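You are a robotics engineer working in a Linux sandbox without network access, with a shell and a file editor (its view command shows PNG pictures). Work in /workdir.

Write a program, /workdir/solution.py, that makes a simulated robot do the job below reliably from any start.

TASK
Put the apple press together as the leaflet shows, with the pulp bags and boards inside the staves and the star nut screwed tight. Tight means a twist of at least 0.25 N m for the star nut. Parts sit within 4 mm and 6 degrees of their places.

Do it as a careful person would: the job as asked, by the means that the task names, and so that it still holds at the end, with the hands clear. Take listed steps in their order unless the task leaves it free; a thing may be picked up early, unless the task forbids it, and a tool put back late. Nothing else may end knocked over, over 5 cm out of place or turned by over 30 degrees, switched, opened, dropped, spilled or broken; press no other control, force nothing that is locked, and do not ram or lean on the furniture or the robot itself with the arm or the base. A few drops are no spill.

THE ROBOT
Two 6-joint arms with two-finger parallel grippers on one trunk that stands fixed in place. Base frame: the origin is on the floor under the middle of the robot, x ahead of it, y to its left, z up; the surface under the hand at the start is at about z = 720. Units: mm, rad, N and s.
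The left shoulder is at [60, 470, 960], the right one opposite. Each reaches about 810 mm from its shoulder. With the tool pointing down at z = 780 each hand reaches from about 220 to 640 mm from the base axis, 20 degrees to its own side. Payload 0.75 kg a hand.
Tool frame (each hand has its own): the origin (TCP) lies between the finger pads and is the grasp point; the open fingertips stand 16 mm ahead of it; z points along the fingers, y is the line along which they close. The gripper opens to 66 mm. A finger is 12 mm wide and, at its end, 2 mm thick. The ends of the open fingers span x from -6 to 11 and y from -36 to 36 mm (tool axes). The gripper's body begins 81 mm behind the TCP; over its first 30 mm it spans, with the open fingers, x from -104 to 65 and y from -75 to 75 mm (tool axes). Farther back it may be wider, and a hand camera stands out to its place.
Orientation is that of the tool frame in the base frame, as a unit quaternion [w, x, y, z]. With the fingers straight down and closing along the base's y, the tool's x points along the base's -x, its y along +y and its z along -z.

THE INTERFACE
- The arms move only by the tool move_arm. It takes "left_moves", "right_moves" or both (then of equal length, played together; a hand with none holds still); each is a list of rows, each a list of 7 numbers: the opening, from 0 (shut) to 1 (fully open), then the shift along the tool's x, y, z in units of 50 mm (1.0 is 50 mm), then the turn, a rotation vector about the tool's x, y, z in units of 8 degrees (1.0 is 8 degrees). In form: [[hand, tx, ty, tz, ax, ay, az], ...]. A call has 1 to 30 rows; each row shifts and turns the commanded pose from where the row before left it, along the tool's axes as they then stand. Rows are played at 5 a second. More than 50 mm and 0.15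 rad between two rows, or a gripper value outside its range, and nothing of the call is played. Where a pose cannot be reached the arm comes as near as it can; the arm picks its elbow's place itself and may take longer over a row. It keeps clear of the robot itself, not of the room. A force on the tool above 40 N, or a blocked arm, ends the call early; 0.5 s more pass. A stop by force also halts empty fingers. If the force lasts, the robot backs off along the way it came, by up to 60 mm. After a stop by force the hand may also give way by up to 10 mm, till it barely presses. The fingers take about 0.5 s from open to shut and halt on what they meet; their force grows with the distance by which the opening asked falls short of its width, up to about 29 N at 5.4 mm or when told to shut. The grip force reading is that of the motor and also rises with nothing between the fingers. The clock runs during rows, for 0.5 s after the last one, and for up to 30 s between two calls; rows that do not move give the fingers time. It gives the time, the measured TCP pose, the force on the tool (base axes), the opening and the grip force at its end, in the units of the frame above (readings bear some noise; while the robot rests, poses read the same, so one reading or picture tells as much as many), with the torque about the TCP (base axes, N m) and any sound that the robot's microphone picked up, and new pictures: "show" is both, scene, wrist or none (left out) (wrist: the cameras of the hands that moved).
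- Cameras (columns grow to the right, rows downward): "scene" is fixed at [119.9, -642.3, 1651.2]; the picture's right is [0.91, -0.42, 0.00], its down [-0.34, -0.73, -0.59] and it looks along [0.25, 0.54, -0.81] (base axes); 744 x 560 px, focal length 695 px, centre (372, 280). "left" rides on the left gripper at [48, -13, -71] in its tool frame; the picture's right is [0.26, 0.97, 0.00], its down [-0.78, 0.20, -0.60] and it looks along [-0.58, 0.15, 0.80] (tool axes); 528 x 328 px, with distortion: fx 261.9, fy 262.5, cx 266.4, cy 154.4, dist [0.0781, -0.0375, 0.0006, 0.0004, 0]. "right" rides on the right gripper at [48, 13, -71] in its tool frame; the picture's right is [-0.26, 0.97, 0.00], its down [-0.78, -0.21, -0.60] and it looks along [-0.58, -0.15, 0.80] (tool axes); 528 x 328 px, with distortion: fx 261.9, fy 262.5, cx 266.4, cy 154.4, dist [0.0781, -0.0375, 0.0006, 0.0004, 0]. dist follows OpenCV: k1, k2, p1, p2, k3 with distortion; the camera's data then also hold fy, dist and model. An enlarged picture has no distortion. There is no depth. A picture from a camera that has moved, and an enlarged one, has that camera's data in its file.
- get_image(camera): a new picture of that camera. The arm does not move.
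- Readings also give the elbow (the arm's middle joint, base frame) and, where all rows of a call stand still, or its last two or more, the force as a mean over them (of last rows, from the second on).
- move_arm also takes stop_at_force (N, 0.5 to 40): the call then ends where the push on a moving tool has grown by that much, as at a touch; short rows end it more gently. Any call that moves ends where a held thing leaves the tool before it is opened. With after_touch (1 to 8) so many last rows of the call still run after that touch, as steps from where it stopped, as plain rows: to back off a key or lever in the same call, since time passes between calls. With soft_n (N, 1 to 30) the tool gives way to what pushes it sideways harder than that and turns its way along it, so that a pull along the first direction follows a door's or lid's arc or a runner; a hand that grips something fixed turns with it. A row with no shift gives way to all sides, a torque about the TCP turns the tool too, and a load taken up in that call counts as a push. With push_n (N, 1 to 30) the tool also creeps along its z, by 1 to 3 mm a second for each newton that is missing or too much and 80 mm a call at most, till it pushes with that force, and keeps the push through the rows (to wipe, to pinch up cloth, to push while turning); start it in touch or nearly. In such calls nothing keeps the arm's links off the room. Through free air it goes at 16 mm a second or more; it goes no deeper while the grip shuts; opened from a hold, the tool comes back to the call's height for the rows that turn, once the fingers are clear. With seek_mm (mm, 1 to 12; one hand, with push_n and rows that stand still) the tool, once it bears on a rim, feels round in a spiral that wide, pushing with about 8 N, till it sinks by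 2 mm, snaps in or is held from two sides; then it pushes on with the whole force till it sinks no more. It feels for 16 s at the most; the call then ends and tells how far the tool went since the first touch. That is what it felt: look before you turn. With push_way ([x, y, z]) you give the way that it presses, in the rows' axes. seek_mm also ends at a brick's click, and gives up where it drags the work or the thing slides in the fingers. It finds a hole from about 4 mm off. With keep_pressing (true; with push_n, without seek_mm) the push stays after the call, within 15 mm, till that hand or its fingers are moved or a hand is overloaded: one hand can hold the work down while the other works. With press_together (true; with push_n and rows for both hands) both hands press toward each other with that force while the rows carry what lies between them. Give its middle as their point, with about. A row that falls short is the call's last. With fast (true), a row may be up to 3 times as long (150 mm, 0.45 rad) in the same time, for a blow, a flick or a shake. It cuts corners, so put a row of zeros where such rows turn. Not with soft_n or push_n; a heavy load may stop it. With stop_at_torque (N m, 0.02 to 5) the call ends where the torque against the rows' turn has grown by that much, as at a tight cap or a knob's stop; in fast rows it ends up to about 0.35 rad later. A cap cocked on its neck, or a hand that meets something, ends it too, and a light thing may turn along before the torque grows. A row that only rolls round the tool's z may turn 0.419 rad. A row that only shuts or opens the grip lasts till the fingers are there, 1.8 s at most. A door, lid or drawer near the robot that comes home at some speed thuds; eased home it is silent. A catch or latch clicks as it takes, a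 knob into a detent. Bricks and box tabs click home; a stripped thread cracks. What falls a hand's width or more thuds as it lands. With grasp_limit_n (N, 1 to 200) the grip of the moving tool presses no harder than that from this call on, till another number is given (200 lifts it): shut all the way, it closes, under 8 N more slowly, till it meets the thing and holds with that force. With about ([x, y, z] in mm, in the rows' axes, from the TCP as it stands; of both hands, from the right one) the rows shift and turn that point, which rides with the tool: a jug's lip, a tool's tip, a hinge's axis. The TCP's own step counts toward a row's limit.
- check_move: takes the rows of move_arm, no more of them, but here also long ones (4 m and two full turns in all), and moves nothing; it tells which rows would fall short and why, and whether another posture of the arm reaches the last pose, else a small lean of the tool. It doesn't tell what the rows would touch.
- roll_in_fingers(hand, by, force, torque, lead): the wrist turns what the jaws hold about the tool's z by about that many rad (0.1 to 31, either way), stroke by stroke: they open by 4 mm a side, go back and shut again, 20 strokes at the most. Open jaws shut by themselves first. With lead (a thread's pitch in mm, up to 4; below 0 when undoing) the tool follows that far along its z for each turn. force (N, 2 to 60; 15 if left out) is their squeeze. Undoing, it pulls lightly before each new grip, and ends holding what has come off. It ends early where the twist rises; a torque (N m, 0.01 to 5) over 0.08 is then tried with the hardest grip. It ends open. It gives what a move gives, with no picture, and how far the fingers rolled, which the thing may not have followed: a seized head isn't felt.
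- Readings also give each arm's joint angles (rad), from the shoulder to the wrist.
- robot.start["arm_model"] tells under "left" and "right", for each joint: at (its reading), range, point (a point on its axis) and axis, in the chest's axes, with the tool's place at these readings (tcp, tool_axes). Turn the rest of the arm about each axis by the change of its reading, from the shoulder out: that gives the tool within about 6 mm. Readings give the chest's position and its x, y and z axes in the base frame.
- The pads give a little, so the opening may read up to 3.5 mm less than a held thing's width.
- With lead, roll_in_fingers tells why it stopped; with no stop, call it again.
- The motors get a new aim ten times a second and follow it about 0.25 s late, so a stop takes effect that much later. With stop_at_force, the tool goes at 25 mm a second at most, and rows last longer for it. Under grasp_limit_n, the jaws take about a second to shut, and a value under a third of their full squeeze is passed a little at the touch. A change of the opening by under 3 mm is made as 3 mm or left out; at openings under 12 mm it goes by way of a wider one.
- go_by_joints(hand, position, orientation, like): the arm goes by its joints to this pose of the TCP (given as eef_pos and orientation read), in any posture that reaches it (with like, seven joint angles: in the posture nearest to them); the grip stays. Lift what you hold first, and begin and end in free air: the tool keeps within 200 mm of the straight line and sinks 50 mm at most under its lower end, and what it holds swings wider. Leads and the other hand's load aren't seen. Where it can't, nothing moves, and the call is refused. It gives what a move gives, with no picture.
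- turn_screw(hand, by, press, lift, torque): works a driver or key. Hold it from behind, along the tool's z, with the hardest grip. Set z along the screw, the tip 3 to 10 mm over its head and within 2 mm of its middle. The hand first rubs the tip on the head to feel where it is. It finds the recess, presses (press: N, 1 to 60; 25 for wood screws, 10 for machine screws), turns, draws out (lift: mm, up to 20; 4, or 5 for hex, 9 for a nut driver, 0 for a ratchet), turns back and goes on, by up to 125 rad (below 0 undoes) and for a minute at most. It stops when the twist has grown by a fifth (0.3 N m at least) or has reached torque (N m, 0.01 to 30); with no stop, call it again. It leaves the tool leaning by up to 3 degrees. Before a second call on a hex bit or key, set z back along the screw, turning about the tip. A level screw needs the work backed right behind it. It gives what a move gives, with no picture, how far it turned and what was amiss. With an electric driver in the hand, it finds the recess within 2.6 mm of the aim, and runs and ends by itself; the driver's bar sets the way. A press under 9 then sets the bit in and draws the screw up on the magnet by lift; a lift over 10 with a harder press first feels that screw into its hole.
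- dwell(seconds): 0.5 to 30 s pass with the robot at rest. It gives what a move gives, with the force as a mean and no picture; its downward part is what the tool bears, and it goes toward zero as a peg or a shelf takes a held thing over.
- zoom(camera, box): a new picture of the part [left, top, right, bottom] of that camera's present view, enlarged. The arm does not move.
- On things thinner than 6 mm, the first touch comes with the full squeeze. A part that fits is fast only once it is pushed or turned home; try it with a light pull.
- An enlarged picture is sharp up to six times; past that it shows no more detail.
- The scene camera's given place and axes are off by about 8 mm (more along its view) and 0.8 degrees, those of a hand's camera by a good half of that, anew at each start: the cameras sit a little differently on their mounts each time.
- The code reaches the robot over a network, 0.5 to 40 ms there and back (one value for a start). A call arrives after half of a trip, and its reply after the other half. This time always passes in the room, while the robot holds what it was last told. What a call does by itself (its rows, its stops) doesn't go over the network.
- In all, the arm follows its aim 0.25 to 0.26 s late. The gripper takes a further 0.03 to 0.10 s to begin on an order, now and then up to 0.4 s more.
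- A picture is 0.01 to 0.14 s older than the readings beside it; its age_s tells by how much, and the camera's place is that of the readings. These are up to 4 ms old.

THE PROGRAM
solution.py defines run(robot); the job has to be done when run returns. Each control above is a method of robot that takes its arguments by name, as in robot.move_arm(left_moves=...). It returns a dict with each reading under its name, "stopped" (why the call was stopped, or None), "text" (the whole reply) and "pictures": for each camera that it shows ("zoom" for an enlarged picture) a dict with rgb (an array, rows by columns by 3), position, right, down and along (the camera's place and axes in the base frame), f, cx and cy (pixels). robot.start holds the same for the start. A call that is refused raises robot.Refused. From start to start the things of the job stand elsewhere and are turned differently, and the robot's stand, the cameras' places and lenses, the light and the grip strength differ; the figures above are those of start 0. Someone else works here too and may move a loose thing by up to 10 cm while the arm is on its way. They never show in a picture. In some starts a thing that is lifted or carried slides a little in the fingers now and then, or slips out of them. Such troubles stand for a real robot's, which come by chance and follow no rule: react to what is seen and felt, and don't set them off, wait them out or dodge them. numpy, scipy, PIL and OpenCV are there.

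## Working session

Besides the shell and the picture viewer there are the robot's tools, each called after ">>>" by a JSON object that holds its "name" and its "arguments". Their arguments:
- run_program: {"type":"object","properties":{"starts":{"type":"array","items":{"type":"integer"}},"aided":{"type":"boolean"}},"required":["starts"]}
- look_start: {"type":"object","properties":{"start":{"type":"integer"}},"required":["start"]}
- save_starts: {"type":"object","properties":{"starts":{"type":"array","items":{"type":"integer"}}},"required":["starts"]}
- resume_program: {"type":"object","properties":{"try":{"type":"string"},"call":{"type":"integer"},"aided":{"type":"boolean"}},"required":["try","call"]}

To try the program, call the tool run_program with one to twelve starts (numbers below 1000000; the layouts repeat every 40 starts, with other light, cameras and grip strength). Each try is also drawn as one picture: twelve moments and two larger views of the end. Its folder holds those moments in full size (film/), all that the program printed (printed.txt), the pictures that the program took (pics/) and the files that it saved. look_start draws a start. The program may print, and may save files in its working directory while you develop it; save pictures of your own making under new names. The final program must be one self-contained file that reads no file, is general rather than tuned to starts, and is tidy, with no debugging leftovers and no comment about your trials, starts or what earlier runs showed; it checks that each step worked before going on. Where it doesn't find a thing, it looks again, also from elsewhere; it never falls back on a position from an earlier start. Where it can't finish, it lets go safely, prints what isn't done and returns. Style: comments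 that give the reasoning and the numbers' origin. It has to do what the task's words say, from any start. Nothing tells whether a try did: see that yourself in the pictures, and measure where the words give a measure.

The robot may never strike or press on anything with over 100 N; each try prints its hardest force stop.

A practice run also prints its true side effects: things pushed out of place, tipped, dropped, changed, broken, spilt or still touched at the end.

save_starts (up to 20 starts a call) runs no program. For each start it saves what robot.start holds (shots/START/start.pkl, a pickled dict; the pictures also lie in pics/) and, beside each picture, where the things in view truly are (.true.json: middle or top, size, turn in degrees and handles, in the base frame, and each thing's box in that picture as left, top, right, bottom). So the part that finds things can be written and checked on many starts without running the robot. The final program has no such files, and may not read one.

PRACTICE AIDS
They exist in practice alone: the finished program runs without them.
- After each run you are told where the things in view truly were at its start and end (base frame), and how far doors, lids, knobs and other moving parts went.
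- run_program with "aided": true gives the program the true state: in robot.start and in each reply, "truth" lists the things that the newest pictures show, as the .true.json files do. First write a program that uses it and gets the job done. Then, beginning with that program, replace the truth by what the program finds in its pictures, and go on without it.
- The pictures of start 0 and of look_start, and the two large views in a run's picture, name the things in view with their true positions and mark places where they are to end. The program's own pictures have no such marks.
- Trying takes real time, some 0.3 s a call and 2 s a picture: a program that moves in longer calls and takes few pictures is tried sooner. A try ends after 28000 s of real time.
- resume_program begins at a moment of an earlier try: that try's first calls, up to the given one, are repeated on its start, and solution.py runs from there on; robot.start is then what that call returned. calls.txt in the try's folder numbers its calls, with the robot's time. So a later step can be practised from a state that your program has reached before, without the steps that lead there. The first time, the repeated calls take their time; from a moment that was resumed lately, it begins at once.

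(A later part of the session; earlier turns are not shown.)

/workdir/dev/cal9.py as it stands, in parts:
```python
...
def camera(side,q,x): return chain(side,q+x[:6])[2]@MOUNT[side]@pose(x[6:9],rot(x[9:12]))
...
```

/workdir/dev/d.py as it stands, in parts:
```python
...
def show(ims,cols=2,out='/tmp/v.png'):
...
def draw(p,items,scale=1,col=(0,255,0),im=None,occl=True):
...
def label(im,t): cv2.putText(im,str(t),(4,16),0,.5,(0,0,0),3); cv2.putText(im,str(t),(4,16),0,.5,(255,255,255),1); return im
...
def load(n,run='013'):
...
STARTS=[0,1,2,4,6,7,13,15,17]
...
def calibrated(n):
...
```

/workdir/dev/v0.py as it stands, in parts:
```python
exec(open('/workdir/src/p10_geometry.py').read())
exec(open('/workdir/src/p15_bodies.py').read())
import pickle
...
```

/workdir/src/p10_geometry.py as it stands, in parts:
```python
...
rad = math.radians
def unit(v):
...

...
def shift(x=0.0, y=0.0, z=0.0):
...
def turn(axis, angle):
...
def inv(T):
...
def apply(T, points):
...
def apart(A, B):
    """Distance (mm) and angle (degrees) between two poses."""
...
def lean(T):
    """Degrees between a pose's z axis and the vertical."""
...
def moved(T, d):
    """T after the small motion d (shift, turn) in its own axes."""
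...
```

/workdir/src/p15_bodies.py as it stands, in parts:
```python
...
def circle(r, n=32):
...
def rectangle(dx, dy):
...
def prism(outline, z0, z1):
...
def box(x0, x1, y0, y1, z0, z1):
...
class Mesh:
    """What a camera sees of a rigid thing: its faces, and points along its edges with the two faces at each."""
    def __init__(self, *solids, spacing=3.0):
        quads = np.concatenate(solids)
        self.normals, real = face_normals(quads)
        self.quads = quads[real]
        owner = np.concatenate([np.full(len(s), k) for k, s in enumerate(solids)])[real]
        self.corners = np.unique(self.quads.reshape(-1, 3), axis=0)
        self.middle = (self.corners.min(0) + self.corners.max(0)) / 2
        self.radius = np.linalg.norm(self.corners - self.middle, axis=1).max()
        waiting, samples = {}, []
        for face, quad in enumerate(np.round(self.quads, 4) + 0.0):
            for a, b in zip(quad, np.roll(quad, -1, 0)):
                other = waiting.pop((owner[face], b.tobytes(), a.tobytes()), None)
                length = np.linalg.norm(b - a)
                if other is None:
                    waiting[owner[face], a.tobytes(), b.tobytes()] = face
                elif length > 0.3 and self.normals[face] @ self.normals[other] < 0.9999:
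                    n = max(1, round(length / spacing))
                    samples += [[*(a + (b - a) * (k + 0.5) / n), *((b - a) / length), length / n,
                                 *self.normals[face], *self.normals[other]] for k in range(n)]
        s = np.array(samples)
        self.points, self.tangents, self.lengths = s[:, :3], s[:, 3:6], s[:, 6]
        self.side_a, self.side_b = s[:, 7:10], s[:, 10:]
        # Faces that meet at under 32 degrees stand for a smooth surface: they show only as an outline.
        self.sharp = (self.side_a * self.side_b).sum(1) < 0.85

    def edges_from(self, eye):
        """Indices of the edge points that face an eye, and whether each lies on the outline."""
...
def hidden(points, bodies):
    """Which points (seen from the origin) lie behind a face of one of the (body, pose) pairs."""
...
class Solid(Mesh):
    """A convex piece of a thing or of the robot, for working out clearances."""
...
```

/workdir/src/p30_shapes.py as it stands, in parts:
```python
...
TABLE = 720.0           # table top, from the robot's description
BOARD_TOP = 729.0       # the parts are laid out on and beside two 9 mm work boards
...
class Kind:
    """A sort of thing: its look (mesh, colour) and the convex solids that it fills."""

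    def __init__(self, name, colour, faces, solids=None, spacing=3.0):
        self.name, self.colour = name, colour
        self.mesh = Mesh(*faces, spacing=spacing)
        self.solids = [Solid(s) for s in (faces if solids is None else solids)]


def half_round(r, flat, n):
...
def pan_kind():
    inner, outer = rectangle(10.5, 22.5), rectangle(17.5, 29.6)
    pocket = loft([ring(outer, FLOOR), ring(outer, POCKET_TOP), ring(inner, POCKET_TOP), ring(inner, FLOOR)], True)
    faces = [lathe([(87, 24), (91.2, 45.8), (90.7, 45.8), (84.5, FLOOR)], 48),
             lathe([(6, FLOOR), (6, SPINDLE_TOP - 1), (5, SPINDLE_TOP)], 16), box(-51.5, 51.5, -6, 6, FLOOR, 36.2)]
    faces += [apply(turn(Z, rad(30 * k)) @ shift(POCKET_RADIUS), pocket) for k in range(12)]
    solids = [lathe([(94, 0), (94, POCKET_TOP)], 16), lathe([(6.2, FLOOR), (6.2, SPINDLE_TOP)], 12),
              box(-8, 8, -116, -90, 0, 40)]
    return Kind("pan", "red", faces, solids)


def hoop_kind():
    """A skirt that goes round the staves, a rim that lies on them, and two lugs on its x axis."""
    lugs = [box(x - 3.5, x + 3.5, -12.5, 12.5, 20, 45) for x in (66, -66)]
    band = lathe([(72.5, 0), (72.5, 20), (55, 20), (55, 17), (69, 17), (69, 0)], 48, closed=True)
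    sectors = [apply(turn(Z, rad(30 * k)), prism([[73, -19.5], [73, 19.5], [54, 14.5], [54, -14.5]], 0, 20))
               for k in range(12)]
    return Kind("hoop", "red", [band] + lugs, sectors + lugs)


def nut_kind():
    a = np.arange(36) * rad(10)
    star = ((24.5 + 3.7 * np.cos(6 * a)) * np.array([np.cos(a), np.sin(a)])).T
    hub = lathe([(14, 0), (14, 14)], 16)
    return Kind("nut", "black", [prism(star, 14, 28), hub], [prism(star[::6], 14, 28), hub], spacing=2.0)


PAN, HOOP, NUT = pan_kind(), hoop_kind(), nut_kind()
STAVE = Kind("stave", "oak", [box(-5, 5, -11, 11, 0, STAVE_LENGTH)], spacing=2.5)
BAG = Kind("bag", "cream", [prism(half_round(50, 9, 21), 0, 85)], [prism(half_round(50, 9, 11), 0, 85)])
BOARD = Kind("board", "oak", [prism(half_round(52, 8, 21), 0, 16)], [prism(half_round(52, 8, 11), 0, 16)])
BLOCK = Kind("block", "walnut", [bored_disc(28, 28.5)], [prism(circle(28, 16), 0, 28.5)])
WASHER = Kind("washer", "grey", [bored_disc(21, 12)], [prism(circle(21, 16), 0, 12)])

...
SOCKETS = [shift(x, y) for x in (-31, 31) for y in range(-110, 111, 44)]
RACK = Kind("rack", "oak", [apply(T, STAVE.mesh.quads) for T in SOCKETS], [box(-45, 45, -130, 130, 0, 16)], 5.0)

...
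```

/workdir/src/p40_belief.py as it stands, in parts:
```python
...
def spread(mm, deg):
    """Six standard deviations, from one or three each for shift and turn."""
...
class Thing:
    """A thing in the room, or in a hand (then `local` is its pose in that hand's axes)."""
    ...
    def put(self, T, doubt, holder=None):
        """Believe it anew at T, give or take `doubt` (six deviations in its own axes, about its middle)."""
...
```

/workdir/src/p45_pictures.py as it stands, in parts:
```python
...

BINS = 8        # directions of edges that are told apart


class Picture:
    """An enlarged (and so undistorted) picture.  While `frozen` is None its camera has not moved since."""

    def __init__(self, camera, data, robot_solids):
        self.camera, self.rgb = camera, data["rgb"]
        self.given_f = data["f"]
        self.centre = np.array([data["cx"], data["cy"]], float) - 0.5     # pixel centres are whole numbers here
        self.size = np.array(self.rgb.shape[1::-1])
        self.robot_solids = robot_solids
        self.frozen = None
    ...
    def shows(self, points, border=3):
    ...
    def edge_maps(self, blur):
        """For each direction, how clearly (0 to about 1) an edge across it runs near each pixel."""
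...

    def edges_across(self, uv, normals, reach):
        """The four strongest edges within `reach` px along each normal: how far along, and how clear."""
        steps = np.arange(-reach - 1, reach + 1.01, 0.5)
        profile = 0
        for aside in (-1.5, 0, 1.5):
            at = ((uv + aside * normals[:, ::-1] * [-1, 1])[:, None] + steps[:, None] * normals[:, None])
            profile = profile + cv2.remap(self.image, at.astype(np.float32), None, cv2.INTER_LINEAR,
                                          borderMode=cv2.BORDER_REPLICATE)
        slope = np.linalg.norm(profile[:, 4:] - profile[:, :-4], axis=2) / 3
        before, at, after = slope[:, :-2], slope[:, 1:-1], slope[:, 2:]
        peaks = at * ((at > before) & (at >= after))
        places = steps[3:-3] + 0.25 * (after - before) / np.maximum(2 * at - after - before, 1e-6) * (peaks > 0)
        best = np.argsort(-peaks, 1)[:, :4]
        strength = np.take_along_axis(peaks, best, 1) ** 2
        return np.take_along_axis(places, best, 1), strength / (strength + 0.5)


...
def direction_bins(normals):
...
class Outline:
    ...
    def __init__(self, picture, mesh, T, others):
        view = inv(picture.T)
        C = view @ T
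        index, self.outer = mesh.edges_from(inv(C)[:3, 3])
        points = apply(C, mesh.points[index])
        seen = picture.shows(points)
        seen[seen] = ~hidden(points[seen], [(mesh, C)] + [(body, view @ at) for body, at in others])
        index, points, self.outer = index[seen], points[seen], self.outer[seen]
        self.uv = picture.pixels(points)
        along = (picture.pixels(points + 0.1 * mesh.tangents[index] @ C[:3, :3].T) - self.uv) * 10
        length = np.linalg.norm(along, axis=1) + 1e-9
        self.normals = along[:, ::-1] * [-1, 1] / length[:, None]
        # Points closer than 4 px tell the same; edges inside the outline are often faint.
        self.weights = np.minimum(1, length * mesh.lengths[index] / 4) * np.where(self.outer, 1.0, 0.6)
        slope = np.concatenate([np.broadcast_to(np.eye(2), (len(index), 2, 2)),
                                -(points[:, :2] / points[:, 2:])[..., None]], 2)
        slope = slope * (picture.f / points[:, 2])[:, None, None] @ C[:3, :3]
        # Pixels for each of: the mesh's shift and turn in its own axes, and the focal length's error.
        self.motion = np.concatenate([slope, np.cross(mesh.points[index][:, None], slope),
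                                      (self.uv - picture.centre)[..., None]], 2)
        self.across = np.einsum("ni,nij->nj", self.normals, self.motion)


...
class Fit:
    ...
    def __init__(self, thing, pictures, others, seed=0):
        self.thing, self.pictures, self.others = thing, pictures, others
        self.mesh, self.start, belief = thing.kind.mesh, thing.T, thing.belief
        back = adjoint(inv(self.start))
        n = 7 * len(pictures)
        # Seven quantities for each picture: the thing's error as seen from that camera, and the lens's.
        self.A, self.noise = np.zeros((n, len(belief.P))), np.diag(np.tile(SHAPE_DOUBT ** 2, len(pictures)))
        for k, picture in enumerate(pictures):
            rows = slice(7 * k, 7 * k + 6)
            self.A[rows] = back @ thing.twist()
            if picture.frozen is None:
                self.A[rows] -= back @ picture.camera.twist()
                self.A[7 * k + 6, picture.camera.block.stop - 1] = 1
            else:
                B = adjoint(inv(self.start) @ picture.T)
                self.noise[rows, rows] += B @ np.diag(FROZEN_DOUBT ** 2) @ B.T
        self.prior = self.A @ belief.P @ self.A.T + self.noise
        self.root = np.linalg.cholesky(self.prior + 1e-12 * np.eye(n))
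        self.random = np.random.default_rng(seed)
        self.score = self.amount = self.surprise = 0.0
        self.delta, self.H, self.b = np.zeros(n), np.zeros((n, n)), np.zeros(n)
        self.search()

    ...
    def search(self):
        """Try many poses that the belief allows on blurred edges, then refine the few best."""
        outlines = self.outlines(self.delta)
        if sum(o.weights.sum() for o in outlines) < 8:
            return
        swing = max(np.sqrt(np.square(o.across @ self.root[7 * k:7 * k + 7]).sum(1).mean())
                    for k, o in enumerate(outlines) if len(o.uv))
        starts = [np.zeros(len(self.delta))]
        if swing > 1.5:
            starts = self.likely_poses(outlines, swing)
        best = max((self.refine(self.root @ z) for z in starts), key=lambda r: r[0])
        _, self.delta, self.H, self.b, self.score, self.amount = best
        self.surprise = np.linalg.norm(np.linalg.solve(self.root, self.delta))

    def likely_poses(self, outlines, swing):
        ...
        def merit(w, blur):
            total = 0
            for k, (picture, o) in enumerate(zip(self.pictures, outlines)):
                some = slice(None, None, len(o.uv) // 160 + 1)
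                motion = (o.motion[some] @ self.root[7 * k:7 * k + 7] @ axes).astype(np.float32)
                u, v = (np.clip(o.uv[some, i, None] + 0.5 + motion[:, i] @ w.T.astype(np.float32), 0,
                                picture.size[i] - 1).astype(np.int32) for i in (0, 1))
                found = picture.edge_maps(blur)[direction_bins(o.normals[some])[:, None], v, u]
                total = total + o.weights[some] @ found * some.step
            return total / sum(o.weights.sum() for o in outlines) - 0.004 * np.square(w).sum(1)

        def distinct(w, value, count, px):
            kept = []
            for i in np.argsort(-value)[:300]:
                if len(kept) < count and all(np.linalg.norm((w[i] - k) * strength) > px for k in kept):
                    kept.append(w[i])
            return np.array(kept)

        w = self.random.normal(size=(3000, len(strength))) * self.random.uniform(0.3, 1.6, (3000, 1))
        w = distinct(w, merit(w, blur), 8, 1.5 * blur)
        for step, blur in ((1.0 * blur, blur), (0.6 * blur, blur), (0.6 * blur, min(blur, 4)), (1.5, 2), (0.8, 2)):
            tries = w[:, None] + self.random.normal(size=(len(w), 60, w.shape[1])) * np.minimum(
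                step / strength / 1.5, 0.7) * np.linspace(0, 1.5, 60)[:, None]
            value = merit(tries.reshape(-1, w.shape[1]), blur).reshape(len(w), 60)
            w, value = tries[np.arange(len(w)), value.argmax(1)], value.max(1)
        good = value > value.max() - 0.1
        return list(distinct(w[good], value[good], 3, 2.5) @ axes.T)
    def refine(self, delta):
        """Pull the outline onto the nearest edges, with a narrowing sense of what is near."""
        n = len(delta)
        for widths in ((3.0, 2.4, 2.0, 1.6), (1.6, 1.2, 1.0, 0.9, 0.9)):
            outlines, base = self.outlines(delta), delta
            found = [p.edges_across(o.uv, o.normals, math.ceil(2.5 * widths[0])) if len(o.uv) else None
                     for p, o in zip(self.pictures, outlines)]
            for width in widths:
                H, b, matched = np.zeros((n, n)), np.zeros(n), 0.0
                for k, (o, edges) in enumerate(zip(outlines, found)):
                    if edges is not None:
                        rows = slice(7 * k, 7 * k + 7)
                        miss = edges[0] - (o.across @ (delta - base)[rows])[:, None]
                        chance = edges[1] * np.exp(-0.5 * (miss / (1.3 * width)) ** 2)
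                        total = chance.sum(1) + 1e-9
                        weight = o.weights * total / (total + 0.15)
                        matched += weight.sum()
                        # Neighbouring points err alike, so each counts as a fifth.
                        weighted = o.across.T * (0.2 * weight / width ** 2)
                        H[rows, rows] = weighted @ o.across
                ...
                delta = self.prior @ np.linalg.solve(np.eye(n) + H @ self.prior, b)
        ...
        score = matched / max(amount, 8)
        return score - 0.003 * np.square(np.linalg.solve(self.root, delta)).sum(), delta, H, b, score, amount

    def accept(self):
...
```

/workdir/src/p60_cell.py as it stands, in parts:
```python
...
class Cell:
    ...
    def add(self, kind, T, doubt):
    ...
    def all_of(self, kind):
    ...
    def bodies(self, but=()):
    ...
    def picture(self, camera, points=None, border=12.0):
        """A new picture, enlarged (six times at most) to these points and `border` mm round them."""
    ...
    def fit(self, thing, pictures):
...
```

```bash
cd /workdir; python - <<'E'
s=open('src/p15_bodies.py').read()
s=s.replace('''        self.sharp = (self.side_a * self.side_b).sum(1) < 0.85
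''','''        self.sharp = (self.side_a * self.side_b).sum(1) < 0.85
        self.outward = (self.side_a + self.side_b) / np.linalg.norm(self.side_a + self.side_b, axis=1)[:, None]
''').replace("np.linalg.norm(self.side_a + self.side_b, axis=1)[:, None]","(np.linalg.norm(self.side_a + self.side_b, axis=1)[:, None] + 1e-9)").replace("        self.outward = (self.side_a + self.side_b) / (np.linalg.norm(self.side_a + self.side_b, axis=1)[:, None] + 1e-9)","        both = self.side_a + self.side_b\n        self.outward = both / (np.linalg.norm(both, axis=1, keepdims=True) + 1e-9)")
open('src/p15_bodies.py','w').write(s)
s=open('src/p45_pictures.py').read()
s=s.replace('''BINS = 8        # directions of edges that are told apart
''','''BINS = 8        # directions of edges that are told apart
# Each material's range of log(red / green), log(blue / green) and log(brightness), in sun and shade.
COLOURS = {"red": ((0.8, 9), (-9, 9), (0, 9)),
           "oak": ((0.25, 0.65), (-2.2, -0.42), (0, 9)),
           "walnut": ((0.28, 0.7), (-0.9, -0.18), (0, 4.55)),
           "cream": ((0.02, 0.24), (-0.75, -0.12), (3.8, 9)),
           "grey": ((-0.05, 0.12), (-0.2, 0.05), (3.9, 9)),
           "black": ((-0.12, 0.2), (-0.25, 0.18), (0, 4.45)),
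           "white": ((-0.06, 0.12), (-0.16, 0.06), (4.8, 9)),
           "yellow": ((0.0, 0.24), (-9, -0.8), (0, 9)),
           "blue": ((-0.4, -0.03), (-0.12, 0.3), (3.7, 9))}
''')
s=s.replace('''    def edges_across(self''','''    def colour_map(self, colour):
        """How well (0 to 1) each pixel fits a material."""
        if colour not in self.maps:
            r, g, b = np.moveaxis(2 * np.log(self.image), 2, 0)
            fits = 1
            for value, (low, high), soft in zip((r - g, b - g, (r + g + b) / 3), COLOURS[colour], (0.05, 0.08, 0.3)):
                fits = fits * np.clip(np.minimum(value - low, high - value) / soft + 0.7, 0, 1)
            self.maps[colour] = fits
        return self.maps[colour]

    def whole(self, uv):
        """Row and column of the pixels nearest to these places."""
        return tuple(np.clip(uv[..., i] + 0.5, 0, self.size[i] - 1).astype(np.int32) for i in (1, 0))

    def edges_across(self''')
s=s.replace('''        self.uv = picture.pixels(points)
        along =''','''        self.uv = picture.pixels(points)
        self.within = picture.pixels(points - 2.5 * mesh.outward[index] @ C[:3, :3].T)
        along =''')
s=s.replace('''        view = inv(picture.T)
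        C = view @ T
        index, self.outer = mesh.edges_from(inv(C)[:3, 3])
        points = apply(C, mesh.points[index])
        seen = picture.shows(points)
        seen[seen] = ~hidden(points[seen], [(mesh, C)] + [(body, view @ at) for body, at in others])
''','''        view = inv(picture.T)
        C = view @ T
        index, self.outer = mesh.edges_from(inv(C)[:3, 3])
        points = apply(C, mesh.points[index])
        seen = picture.shows(points)
        seen[seen] = ~hidden(points[seen], [(mesh, C)] + [(body, view @ at) for body, at in others])
''')
s=s.replace("self.score = self.amount = self.surprise = 0.0","self.score = self.amount = self.colour = self.surprise = 0.0")
s=s.replace("_, self.delta, self.H, self.b, self.score, self.amount = best","_, self.delta, self.H, self.b, self.score, self.colour, self.amount = best")
s=s.replace('''        return score - 0.003 * np.square(np.linalg.solve(self.root, delta)).sum(), delta, H, b, score, amount
''','''        colour = sum(o.weights @ p.colour_map(self.thing.kind.colour)[p.whole(o.within)]
                     for p, o in zip(self.pictures, outlines)) / max(amount, 8)
        unlikely = np.square(np.linalg.solve(self.root, delta)).sum()
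        return score + 0.4 * colour - 0.003 * unlikely, delta, H, b, score, colour, amount

    @property
    def T(self):
        """The pose that accept() would lead to."""
        P = self.thing.belief.P
        gain = P[self.thing.block] @ self.A.T @ np.linalg.inv(np.eye(len(self.b)) + self.H @ self.prior)
        return moved(self.start, gain @ self.b)
''')
s=s.replace("self.random.uniform(0.3, 1.6, (3000, 1))","np.linspace(0, 2.5, 3000)[:, None] ** 0.5")
s=s.replace('''                u, v = (np.clip(o.uv[some, i, None] + 0.5 + motion[:, i] @ w.T.astype(np.float32), 0,
                                picture.size[i] - 1).astype(np.int32) for i in (0, 1))
                found = picture.edge_maps(blur)[direction_bins(o.normals[some])[:, None], v, u]
''','''                shifts = np.swapaxes(motion @ w.T.astype(np.float32), 1, 2)
                rows, columns = picture.whole(o.uv[some, None].astype(np.float32) + shifts)
                found = picture.edge_maps(blur)[direction_bins(o.normals[some])[:, None], rows, columns]
                found += 0.3 * picture.colour_map(self.thing.kind.colour)[
                    picture.whole(o.within[some, None].astype(np.float32) + shifts)]
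''')
open('src/p45_pictures.py','w').write(s)

s=open('src/p30_shapes.py').read()
s=s.replace('''    """A sort of thing: its look (mesh, colour) and the convex solids that it fills."""

    def __init__(self, name, colour, faces, solids=None, spacing=3.0):
        self.name, self.colour = name, colour
        self.mesh = Mesh(*faces, spacing=spacing)
        self.solids = [Solid(s) for s in (faces if solids is None else solids)]
''','''    """A sort of thing: its look (mesh, colour), the convex solids that it fills, and the ways it can lie.

    Each of `rests` is (turn about x, turn about z before that, turn after which it looks the same), in degrees.
    """

    def __init__(self, name, colour, rests, faces, solids=None, spacing=3.0):
        self.name, self.colour = name, colour
        self.mesh = Mesh(*faces, spacing=spacing)
        self.solids = [Solid(s) for s in (faces if solids is None else solids)]
        self.rests = []
        for over, round_z, period in rests:
            T = turn(X, rad(over)) @ turn(Z, rad(round_z))
            x, y, _ = apply(T, self.mesh.middle)
            self.rests.append((shift(-x, -y, -apply(T, self.mesh.corners)[:, 2].min()) @ T, rad(period)))
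''')
s=s.replace('Kind("pan", "red", faces, solids)','Kind("pan", "red", [(0, 0, 180)], faces + [prism(circle(0.4, 3), 0, 1)], solids)')
s=s.replace('Kind("hoop", "red", [band]','Kind("hoop", "red", [(0, 0, 180)], [band]')
s=s.replace('''Kind("nut", "black", [prism(star, 14, 28), hub],''','''Kind("nut", "black", [(0, 0, 60), (180, 0, 60), (90, 0, 360), (53, 0, 360)],
                [prism(star, 14, 28), hub],''')
s=s.replace('Kind("stave", "oak", [','Kind("stave", "oak", [(90, 90, 180), (90, 0, 180)], [')
s=s.replace('Kind("bag", "cream", [prism(half_round(50, 9, 21), 0, 85)],','Kind("bag", "cream", [(0, 0, 360), (90, 0, 180)], [prism(half_round(50, 9, 21), 0, 85)],\n          ')
s=s.replace('Kind("board", "oak", [prism(half_round(52, 8, 21), 0, 16)],','Kind("board", "oak", [(0, 0, 360)], [prism(half_round(52, 8, 21), 0, 16)],\n            ')
s=s.replace('Kind("block", "walnut", [','Kind("block", "walnut", [(0, 0, 1), (90, 0, 180)], [').replace('Kind("washer", "grey", [','Kind("washer", "grey", [(0, 0, 1)], [')
s=s.replace('''RACK = Kind("rack", "oak", [apply(T, STAVE.mesh.quads) for T in SOCKETS], [box(-45, 45, -130, 130, 0, 16)], 5.0)''','''RACK = Kind("rack", "oak", [(0, 0, 180)], [apply(T, STAVE.mesh.quads) for T in SOCKETS], spacing=5.0)
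MAT = Kind("work board", "oak", [(0, 0, 90)], [prism(rectangle(270, 270), 0, BOARD_TOP - TABLE)], spacing=6.0)''')
open('src/p30_shapes.py','w').write(s)
E
cat > src/p65_search.py <<'E'


# --------------------------------------------------------------- searching

def unhidden(picture, points, bodies=()):
    """Which points (base axes) a picture shows, not behind the robot or these bodies."""
    view = inv(picture.T)
    seen = apply(view, points)
    shown = picture.shows(seen)
    shown[shown] = ~hidden(seen[shown], [(b, view @ T) for b, T in picture.robot_solids + list(bodies)])
    return shown


def sketch(picture, mesh, T):
    """A few points of a mesh's edges as a picture would show them, relative to the mesh's middle."""
    C = inv(picture.T) @ T
    index, outer = mesh.edges_from(inv(C)[:3, 3])
    points, outward = apply(C, mesh.points[index]), mesh.outward[index] @ C[:3, :3].T
    uv = picture.pixels(points)
    along = picture.pixels(points + 0.1 * mesh.tangents[index] @ C[:3, :3].T) - uv
    weights = np.cumsum(np.linalg.norm(along, axis=1) * mesh.lengths[index] * np.where(outer, 1.0, 0.5))
    count = int(30 + mesh.radius / 2)
    some = np.searchsorted(weights, (np.arange(count) + 0.5) / count * weights[-1])
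    middle = picture.pixels(apply(C, mesh.middle))
    return (uv[some] - middle, direction_bins(along[some, ::-1] * [-1, 1]),
            picture.pixels(points[some] - 3 * outward[some]) - middle,
            picture.pixels((points + 5 * outward)[some[outer[some]]]) - middle)


def search(kind, pictures, region, level, count, rests=None):
    """The likeliest poses of a thing that lies at about this level in (x from, to, y from, to), best first.

    Wherever the pictures show its colour, its edges are laid over them in every way that it can lie.
    """
    mesh, found = kind.mesh, []
    step = max(4.0, mesh.radius / 25)
    grid = np.stack(np.meshgrid(np.arange(*region[:2], step), np.arange(*region[2:], step)), -1).reshape(-1, 2)
    for rest, period in rests or kind.rests:
        places = np.c_[grid, np.full(len(grid), level + apply(rest, mesh.middle)[2])]
        shown = np.array([unhidden(p, places) for p in pictures])
        pixels = np.array([p.pixels(apply(inv(p.T), places)) for p in pictures], np.float32)
        px_per_mm = [p.f / np.linalg.norm(places[s] - p.T[:3, 3], axis=1).mean() if s.any() else 1
                     for p, s in zip(pictures, shown)]
        coloured = np.array([cv2.blur(p.colour_map(kind.colour), (int(1.6 * mesh.radius * k) + 1,) * 2)[p.whole(uv)]
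                             for p, uv, k in zip(pictures, pixels, px_per_mm)]) > 0.12
        worth = np.flatnonzero((coloured & shown).sum(0) > 0.65 * shown.sum(0))
        turns = math.ceil(period * mesh.radius / (1.9 * step))
        ways = [turn(Z, period * k / turns) @ rest for k in range(turns)]
        # Within a tile the thing looks the same but for a shift.
        tiles = np.unique(grid[worth] // (20 * step), axis=0, return_inverse=True)[1].ravel()
        for tile in np.unique(tiles):
            here = worth[tiles == tile]
            merit, views = np.zeros((turns, len(here))), np.full(len(here), 0.6)
            centre = shift(*grid[here].mean(0), level)
            for v in np.argsort(-shown[:, here].mean(1) * np.minimum(px_per_mm, 1.2))[:5]:
                if shown[v, here].any():
                    p, at, seen = pictures[v], pixels[v, here][:, None], shown[v, here]
                    edges = p.edge_maps(min((2, 4, 7), key=lambda b: abs(b - 0.75 * step * px_per_mm[v])))
                    colour = p.colour_map(kind.colour)
                    views += seen
                    for k, way in enumerate(ways):
                        uv, bins, within, without = sketch(p, mesh, centre @ way)
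                        merit[k] += seen * (edges[(bins, *p.whole(at + uv))].mean(1)
                                            + 0.4 * colour[p.whole(at + within)].mean(1)
                                            - 0.15 * colour[p.whole(at + without)].mean(1))
            merit /= views
            for i in np.argsort(-merit.max(0))[:6]:
                found.append((merit[:, i].max(), shift(*grid[here[i]], level) @ ways[merit[:, i].argmax()], id(rest)))
    kept = []
    for merit, T, rest in sorted(found, key=lambda f: -f[0]):
        if len(kept) < count and all(r != rest or apart(T @ shift(*mesh.middle), K @ shift(*mesh.middle))[0]
                                     > 0.3 * mesh.radius for K, r in kept):
            kept.append((T, rest))
    return [T for T, _ in kept]
E
cat > /tmp/a.py <<'E'
exec(open('/workdir/dev/d.py').read())
ims=[]
for n in STARTS:
    c,D,pics=calibrated(n); use=[p for p in pics if p.tag in('first','side','scenez')]; out=[]; c.things=c.things[:1]
    probe=Thing(c.belief,PAN,np.eye(4),spread(1,1)); items=[]
    for kind,cnt,reg,lev in((RACK,1,(230,620,50,480),729),(MAT,1,(250,650,-550,-50),720),(HOOP,1,(250,750,0,600),727),(BAG,2,(190,750,-650,100),725),(BOARD,2,(190,750,-650,100),726),(BLOCK,1,(190,750,-650,100),726),(WASHER,1,(190,750,-650,100),726),(NUT,1,(190,750,-650,100),725)):
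        t=time.time(); C=search(kind,use,reg,lev,cnt+3); t1=time.time()-t; F=[]
        for T in C:
            probe.kind=kind; probe.put(T,spread(4,(4,4,5)) if kind not in(RACK,MAT) else spread((4,4,.5),(.05,.05,2))); m=apply(T,kind.mesh.middle)[None]
            P=sorted([p for p in use if unhidden(p,m,c.bodies())[0]],key=lambda p:np.linalg.norm(p.T[:3,3]-m)/p.f)[:4]
            if P: f=c.fit(probe,P); F.append((f.score+.4*f.colour,f.score,f.colour,f.T,len(P)))
        F.sort(key=lambda f:-f[0]); k=0; txt=''
        for f in F:
            m=apply(f[3],kind.mesh.middle); dup=any(np.linalg.norm(apply(t.T,kind.mesh.middle)-m)<.6*kind.mesh.radius for t in c.all_of(kind))
            if k<cnt and not dup: c.add(kind,f[3],spread(1,1)); k+=1; txt+=f' [{m[0]:.0f},{m[1]:.0f},{m[2]:.0f} l{lean(f[3]):.0f} {f[1]:.2f} {f[2]:.2f} v{f[4]}]'
            else: txt+=f' {"d" if dup else ""}({f[1]:.2f} {f[2]:.2f})'
        print(n,kind.name[:5].ljust(5),f'{t1:.1f} {time.time()-t-t1:.1f}',txt)
    pickle.dump([(t.kind.name,t.T) for t in c.things],open(f'/tmp/lay{n}.pkl','wb'))
    p=[p for p in pics if p.tag=='side' and p.camera.name=='right'][1]; ims.append(label(draw(p,c.bodies()),n))
show(ims,3)
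E
python /tmp/a.py
```

```text
0 rack  4.9 0.5  [364,230,789 l0 0.82 0.90 v4] d(0.74 0.81) d(0.73 0.80) d(0.53 0.43)
0 work  1.7 0.3  [427,-312,724 l0 0.77 0.11 v4] (0.60 0.44) d(0.55 0.23) (0.42 0.15)
0 hoop  3.1 0.2  [514,311,752 l1 0.83 0.93 v4]
0 bag   12.6 0.3  [327,-242,765 l1 0.84 0.99 v1] [301,-379,764 l4 0.84 0.96 v2] (0.77 0.87) (0.66 0.98) (0.67 0.75)
0 board 5.6 0.3  [523,-243,735 l1 0.84 1.00 v4] [602,-389,731 l4 0.85 0.73 v3] (0.61 0.90) (0.62 0.89) d(0.60 0.60)
0 block 1.3 0.3  [415,-194,741 l1 0.83 0.96 v4] d(0.63 0.82) (0.75 0.10) (0.60 0.40)
0 washe 0.2 0.2  [296,-150,727 l1 0.81 0.71 v2] d(0.79 0.66) (0.40 0.93) (0.34 0.96)
0 nut   1.4 0.3  [444,-435,740 l1 0.85 0.83 v3] d(0.66 0.85) d(0.61 0.92) d(0.64 0.85)
1 rack  8.1 0.7  [428,284,789 l0 0.83 0.96 v4] d(0.70 0.78) d(0.58 0.83) d(0.59 0.68)
1 work  2.8 0.3  [476,-261,724 l0 0.76 0.10 v4] d(0.69 0.12) (0.57 0.32) d(0.48 0.47)
1 hoop  2.9 0.1  [568,348,752 l1 0.82 0.98 v3]
1 bag   10.2 0.3  [347,-198,768 l1 0.85 0.97 v3] [377,-319,766 l1 0.82 0.95 v4] (0.69 0.51) (0.83 0.04) (0.52 0.52)
1 board 7.7 0.3  [572,-194,735 l2 0.81 1.00 v4] [662,-235,728 l2 0.85 0.80 v4] (0.72 0.76) (0.61 0.99) (0.69 0.61)
1 block 1.3 0.3  [449,-167,741 l1 0.82 0.94 v4] d(0.69 0.73) d(0.63 0.83) (0.68 0.65)
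1 washe 0.2 0.3  [477,-260,733 l0 0.84 0.92 v4] d(0.83 0.91) d(0.84 0.89) (0.45 0.84)
1 nut   1.3 0.3  [492,-459,734 l2 0.83 0.63 v3] d(0.65 0.75) d(0.71 0.52) d(0.68 0.53)
2 rack  7.2 0.5  [303,330,789 l0 0.82 0.96 v3] d(0.77 0.88) d(0.74 0.83) (0.52 0.66)
2 work  2.8 0.4  [377,-209,724 l0 0.78 0.37 v4] d(0.70 0.43) (0.59 0.30) d(0.48 0.23)
2 hoop  4.5 0.2  [461,405,752 l0 0.83 0.95 v4] d(0.76 0.90)
2 bag   6.5 0.3  [276,-144,768 l0 0.81 0.99 v2] d(0.73 0.81) [239,-306,762 l4 0.61 0.66 v2] (0.71 0.18) (0.35 0.90)
2 board 8.0 0.3  [480,-190,735 l1 0.82 0.99 v4] [536,-287,730 l7 0.84 0.87 v4] (0.64 0.99) (0.59 0.97) (0.59 0.97)
2 block 0.9 0.2  [370,-103,741 l0 0.80 0.87 v4] d(0.65 0.62) (0.71 0.24) (0.66 0.17)
2 washe 0.2 0.3  [443,-82,732 l1 0.82 0.89 v4] d(0.82 0.88) (0.39 0.95) (0.38 0.94)
2 nut   2.1 0.4  [369,-243,739 l1 0.84 0.46 v4] d(0.64 0.65) d(0.59 0.74) d(0.64 0.61)
4 rack  9.3 1.0  [348,137,789 l0 0.83 0.90 v4] d(0.78 0.85) (0.63 0.66) (0.42 0.39)
4 work  2.1 0.4  [368,-412,724 l0 0.68 0.26 v4] d(0.76 0.05) d(0.57 0.32) d(0.46 0.35)
4 hoop  2.3 0.7  [500,156,753 l1 0.79 0.92 v4] d(0.75 0.92) d(0.75 0.88) (0.53 0.32)
4 bag   17.0 0.5  [329,-481,766 l2 0.83 0.93 v4] [329,-345,764 l3 0.82 0.89 v4] (0.65 0.79) (0.66 0.74) (0.62 0.72)
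4 board 8.0 0.4  [511,-323,733 l2 0.82 0.98 v4] [618,-446,728 l1 0.85 0.78 v4] (0.72 0.95) (0.59 0.85) (0.70 0.25)
4 block 1.5 0.4  [403,-341,740 l1 0.76 0.48 v4] (0.61 0.61) (0.74 0.26) (0.55 0.39)
4 washe 0.2 0.2  [428,-412,732 l0 0.81 0.99 v4] (0.69 0.71) (0.69 0.69) (0.34 0.88)
4 nut   2.6 0.2  [428,-573,743 l54 0.82 0.70 v2] d(0.63 0.58) d(0.62 0.43) (0.56 0.48)
6 rack  7.8 0.4  [517,296,789 l0 0.75 0.87 v3] (0.72 0.78) (0.44 0.73) (0.48 0.51)
6 work  2.7 0.3  [572,-220,724 l0 0.80 0.11 v4] (0.68 0.43) (0.65 0.45) d(0.62 0.29)
6 hoop  3.2 0.2  [643,325,752 l1 0.76 0.82 v4] d(0.71 0.79)
6 bag   15.2 0.4  [477,-149,764 l1 0.81 0.94 v4] [461,-314,767 l2 0.81 0.89 v4] (0.71 0.86) (0.59 0.89) d(0.64 0.67)
6 board 10.1 0.3  [676,-138,733 l2 0.83 0.92 v2] [711,-289,733 l2 0.82 0.74 v3] (0.59 0.97) (0.61 0.84) (0.58 0.84)
6 block 1.9 0.2  [575,-135,741 l2 0.83 0.93 v4] d(0.68 0.76) (0.66 0.67) (0.53 0.84)
6 washe 0.1 0.1  [568,-209,733 l0 0.83 0.96 v4]
6 nut   1.1 0.3  [568,-408,735 l1 0.84 0.62 v3] d(0.62 0.79) d(0.67 0.55) d(0.46 0.75)
7 rack  6.7 0.5  [403,330,789 l0 0.84 0.94 v4] d(0.75 0.81) d(0.73 0.78) d(0.44 0.69)
7 work  3.1 0.4  [482,-213,724 l0 0.78 0.23 v4] d(0.64 0.41) (0.54 0.30) (0.54 0.15)
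7 hoop  3.3 0.1  [556,408,750 l1 0.83 0.98 v2] (0.47 0.24)
7 bag   8.6 0.4  [351,-84,766 l2 0.80 0.79 v3] [364,-428,737 l90 0.80 0.73 v4] (0.64 0.52) (0.61 0.53) (0.63 0.43)
7 board 9.3 0.3  [575,-143,734 l1 0.78 1.00 v4] [366,-235,734 l3 0.83 0.81 v4] (0.65 0.98) (0.63 0.97) (0.62 0.93)
7 block 1.4 0.3  [481,-107,741 l1 0.80 0.90 v4] d(0.70 0.62) d(0.60 0.77) (0.73 0.43)
7 washe 0.2 0.2  [483,-215,733 l0 0.79 0.82 v4] d(0.79 0.81) d(0.79 0.80)
7 nut   1.5 0.4  [478,-377,740 l55 0.80 0.74 v4] d(0.57 0.51) d(0.56 0.51) d(0.55 0.49)
13 rack  6.0 0.4  [302,174,789 l0 0.70 0.71 v2] d(0.59 0.76) d(0.54 0.65) d(0.50 0.54)
13 work  1.2 0.3  [375,-411,724 l0 0.75 0.20 v4] d(0.66 0.15) (0.59 0.09) (0.44 0.07)
13 hoop  1.7 0.5  [478,177,750 l1 0.82 0.94 v4] d(0.78 0.90) d(0.75 0.91) (0.47 0.25)
13 bag   10.8 0.4  [263,-400,767 l3 0.83 0.93 v2] [266,-573,768 l5 0.78 0.87 v1] (0.65 0.60) (0.58 0.67) (0.59 0.62)
13 board 4.6 0.2  [461,-321,732 l1 0.82 0.91 v4] [539,-527,731 l7 0.84 0.71 v2] (0.69 0.96) (0.61 0.94) (0.57 0.94)
13 block 1.0 0.3  [347,-305,741 l1 0.80 0.93 v4] d(0.61 0.88) d(0.66 0.75) (0.81 0.10)
13 washe 0.2 0.3  [339,-407,734 l2 0.78 0.91 v4] (0.54 0.67) (0.32 0.95) (0.29 0.91)
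13 nut   2.9 0.3  [352,-536,740 l1 0.83 0.43 v2] d(0.62 0.34) (0.38 0.73) (0.33 0.70)
15 rack  4.7 0.3  [292,230,789 l0 0.83 0.86 v2] d(0.76 0.72) (0.69 0.58) (0.52 0.59)
15 work  0.9 0.3  [374,-309,725 l0 0.84 0.17 v4] d(0.70 0.12) d(0.54 0.22) d(0.56 0.16)
15 hoop  2.6 0.3  [441,293,751 l4 0.78 0.94 v2] d(0.78 0.92) (0.46 0.12)
15 bag   10.0 0.3  [277,-381,764 l3 0.84 0.81 v2] [379,-392,751 l90 0.65 0.97 v2] (0.69 0.78) d(0.62 0.91) (0.48 0.82)
15 board 3.8 0.2  [455,-220,734 l2 0.82 0.95 v4] [502,-428,733 l2 0.84 0.70 v2] (0.69 0.74) (0.60 0.79) (0.58 0.73)
15 block 0.8 0.3  [273,-270,742 l0 0.79 0.91 v3] d(0.63 0.81) d(0.63 0.74) (0.60 0.71)
15 washe 0.2 0.3  [395,-301,734 l1 0.78 1.00 v4] d(0.78 1.00) (0.40 0.91) (0.39 0.80)
15 nut   1.1 0.2  [372,-493,735 l3 0.81 0.51 v2] d(0.63 0.64) d(0.67 0.45) d(0.54 0.56)
17 rack  5.2 0.4  [315,342,788 l0 0.82 0.91 v4] d(0.77 0.81) d(0.73 0.77) d(0.62 0.79)
17 work  1.2 0.3  [376,-210,724 l0 0.76 0.21 v4] d(0.69 0.14) d(0.60 0.12) (0.48 0.29)
17 hoop  3.5 0.2  [496,394,748 l1 0.83 0.95 v4] d(0.76 0.96)
17 bag   11.7 0.4  [255,-88,767 l1 0.80 0.88 v4] [409,-420,762 l6 0.81 0.79 v3] (0.74 0.82) (0.62 0.96) (0.62 0.70)
17 board 4.2 0.3  [459,-103,735 l0 0.85 0.92 v4] [501,-225,732 l2 0.84 0.90 v4] (0.77 0.88) (0.76 0.40) d(0.54 0.47)
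17 block 0.9 0.3  [364,-98,742 l0 0.79 0.95 v4] (0.84 0.45) d(0.65 0.87) (0.73 0.09)
17 washe 0.2 0.2  [385,-196,734 l1 0.82 0.96 v4] (0.42 0.93) (0.41 0.91) (0.38 0.88)
17 nut   1.1 0.2  [278,-243,740 l1 0.85 0.84 v3] d(0.65 0.81) d(0.64 0.79) d(0.64 0.77)
```

```bash
cd /workdir; cat > /tmp/a.py <<'E'
exec(open('/workdir/dev/d.py').read())
c,D,pics=calibrated(0); print({t['name']:t['size'] for t in D['truth']})
p=pics[0]
def ray(u,v): return p.T[:3,3],p.T[:3,:3]@unit([(u-p.centre[0])/p.f,(v-p.centre[1])/p.f,1])
def onz(u,v,z): o,d=ray(u,v); return o+d*(z-o[2])/d[2]
a,b=onz(470,180,722),onz(608,367,722); print(a,b,np.linalg.norm(a-b)); o,d=ray(570,38); w=unit(a-b); t=(a-o)@w/(d@w); print(o+d*t-a,onz(708,322,721)-b)
print([onz(u,v,z) for z in (800,835) for u,v in((125,25),(290,510))])
ims=[]
for n in (1,4,7,15):
    c,D,pics=calibrated(n); p=pics[0]; lay=dict(pickle.load(open(f'/tmp/lay{n}.pkl','rb')))
    ims.append(draw(p,[(Mesh(box(-400,150,-620,620,760,833),spacing=12),np.eye(4)),(Mesh(box(-70,215,-135,135,-9,0),spacing=8),lay['rack'])],occl=False))
show(ims,2)
E
python /tmp/a.py
```

```text
{'apple press pan': [185.0, 207.0, 180.0], 'oak stave': [22.0, 10.0, 120.0], 'basket hoop': [145.0, 145.0, 45.0], 'pulp bag': [99.0, 41.0, 85.0], 'half-round pressing board': [103.0, 44.0, 16.0]}
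[667.42  88.55 722.  ] [ 660.12 -336.91  722.  ] 425.51906694878136
[147.45  -2.53 257.35] [191.4   -1.73  -1.  ]
[array([203.88, 709.42, 800.  ]), array([ 146.5 , -357.41,  800.  ]), array([200.53, 653.78, 835.  ]), array([ 145.51, -369.15,  835.  ])]
```

```bash
cd /workdir; ls; ls src dev; wc -l src/*.py dev/*.py
```

```text
dev
pics
runs
shots
solution.py
src
start0
dev:
build.py
cal9.pkl
cal9.py
d.py
kin1.py
lib0.py
mock.py
mont.py
pan1.py
pan2.py
servo.py
shape.py
t_survey.py
v0.py

src:
p10_geometry.py
p15_bodies.py
p20_kinematics.py
p30_shapes.py
p40_belief.py
p45_pictures.py
p50_arm.py
p60_cell.py
p65_search.py
   97 src/p10_geometry.py
  153 src/p15_bodies.py
   73 src/p20_kinematics.py
  108 src/p30_shapes.py
  116 src/p40_belief.py
  261 src/p45_pictures.py
  207 src/p50_arm.py
  158 src/p60_cell.py
   74 src/p65_search.py
    4 dev/build.py
   24 dev/cal9.py
   41 dev/d.py
   42 dev/kin1.py
   96 dev/lib0.py
   65 dev/mock.py
   14 dev/mont.py
   13 dev/pan1.py
   15 dev/pan2.py
   27 dev/servo.py
   60 dev/shape.py
   28 dev/t_survey.py
  110 dev/v0.py
 1786 total
```

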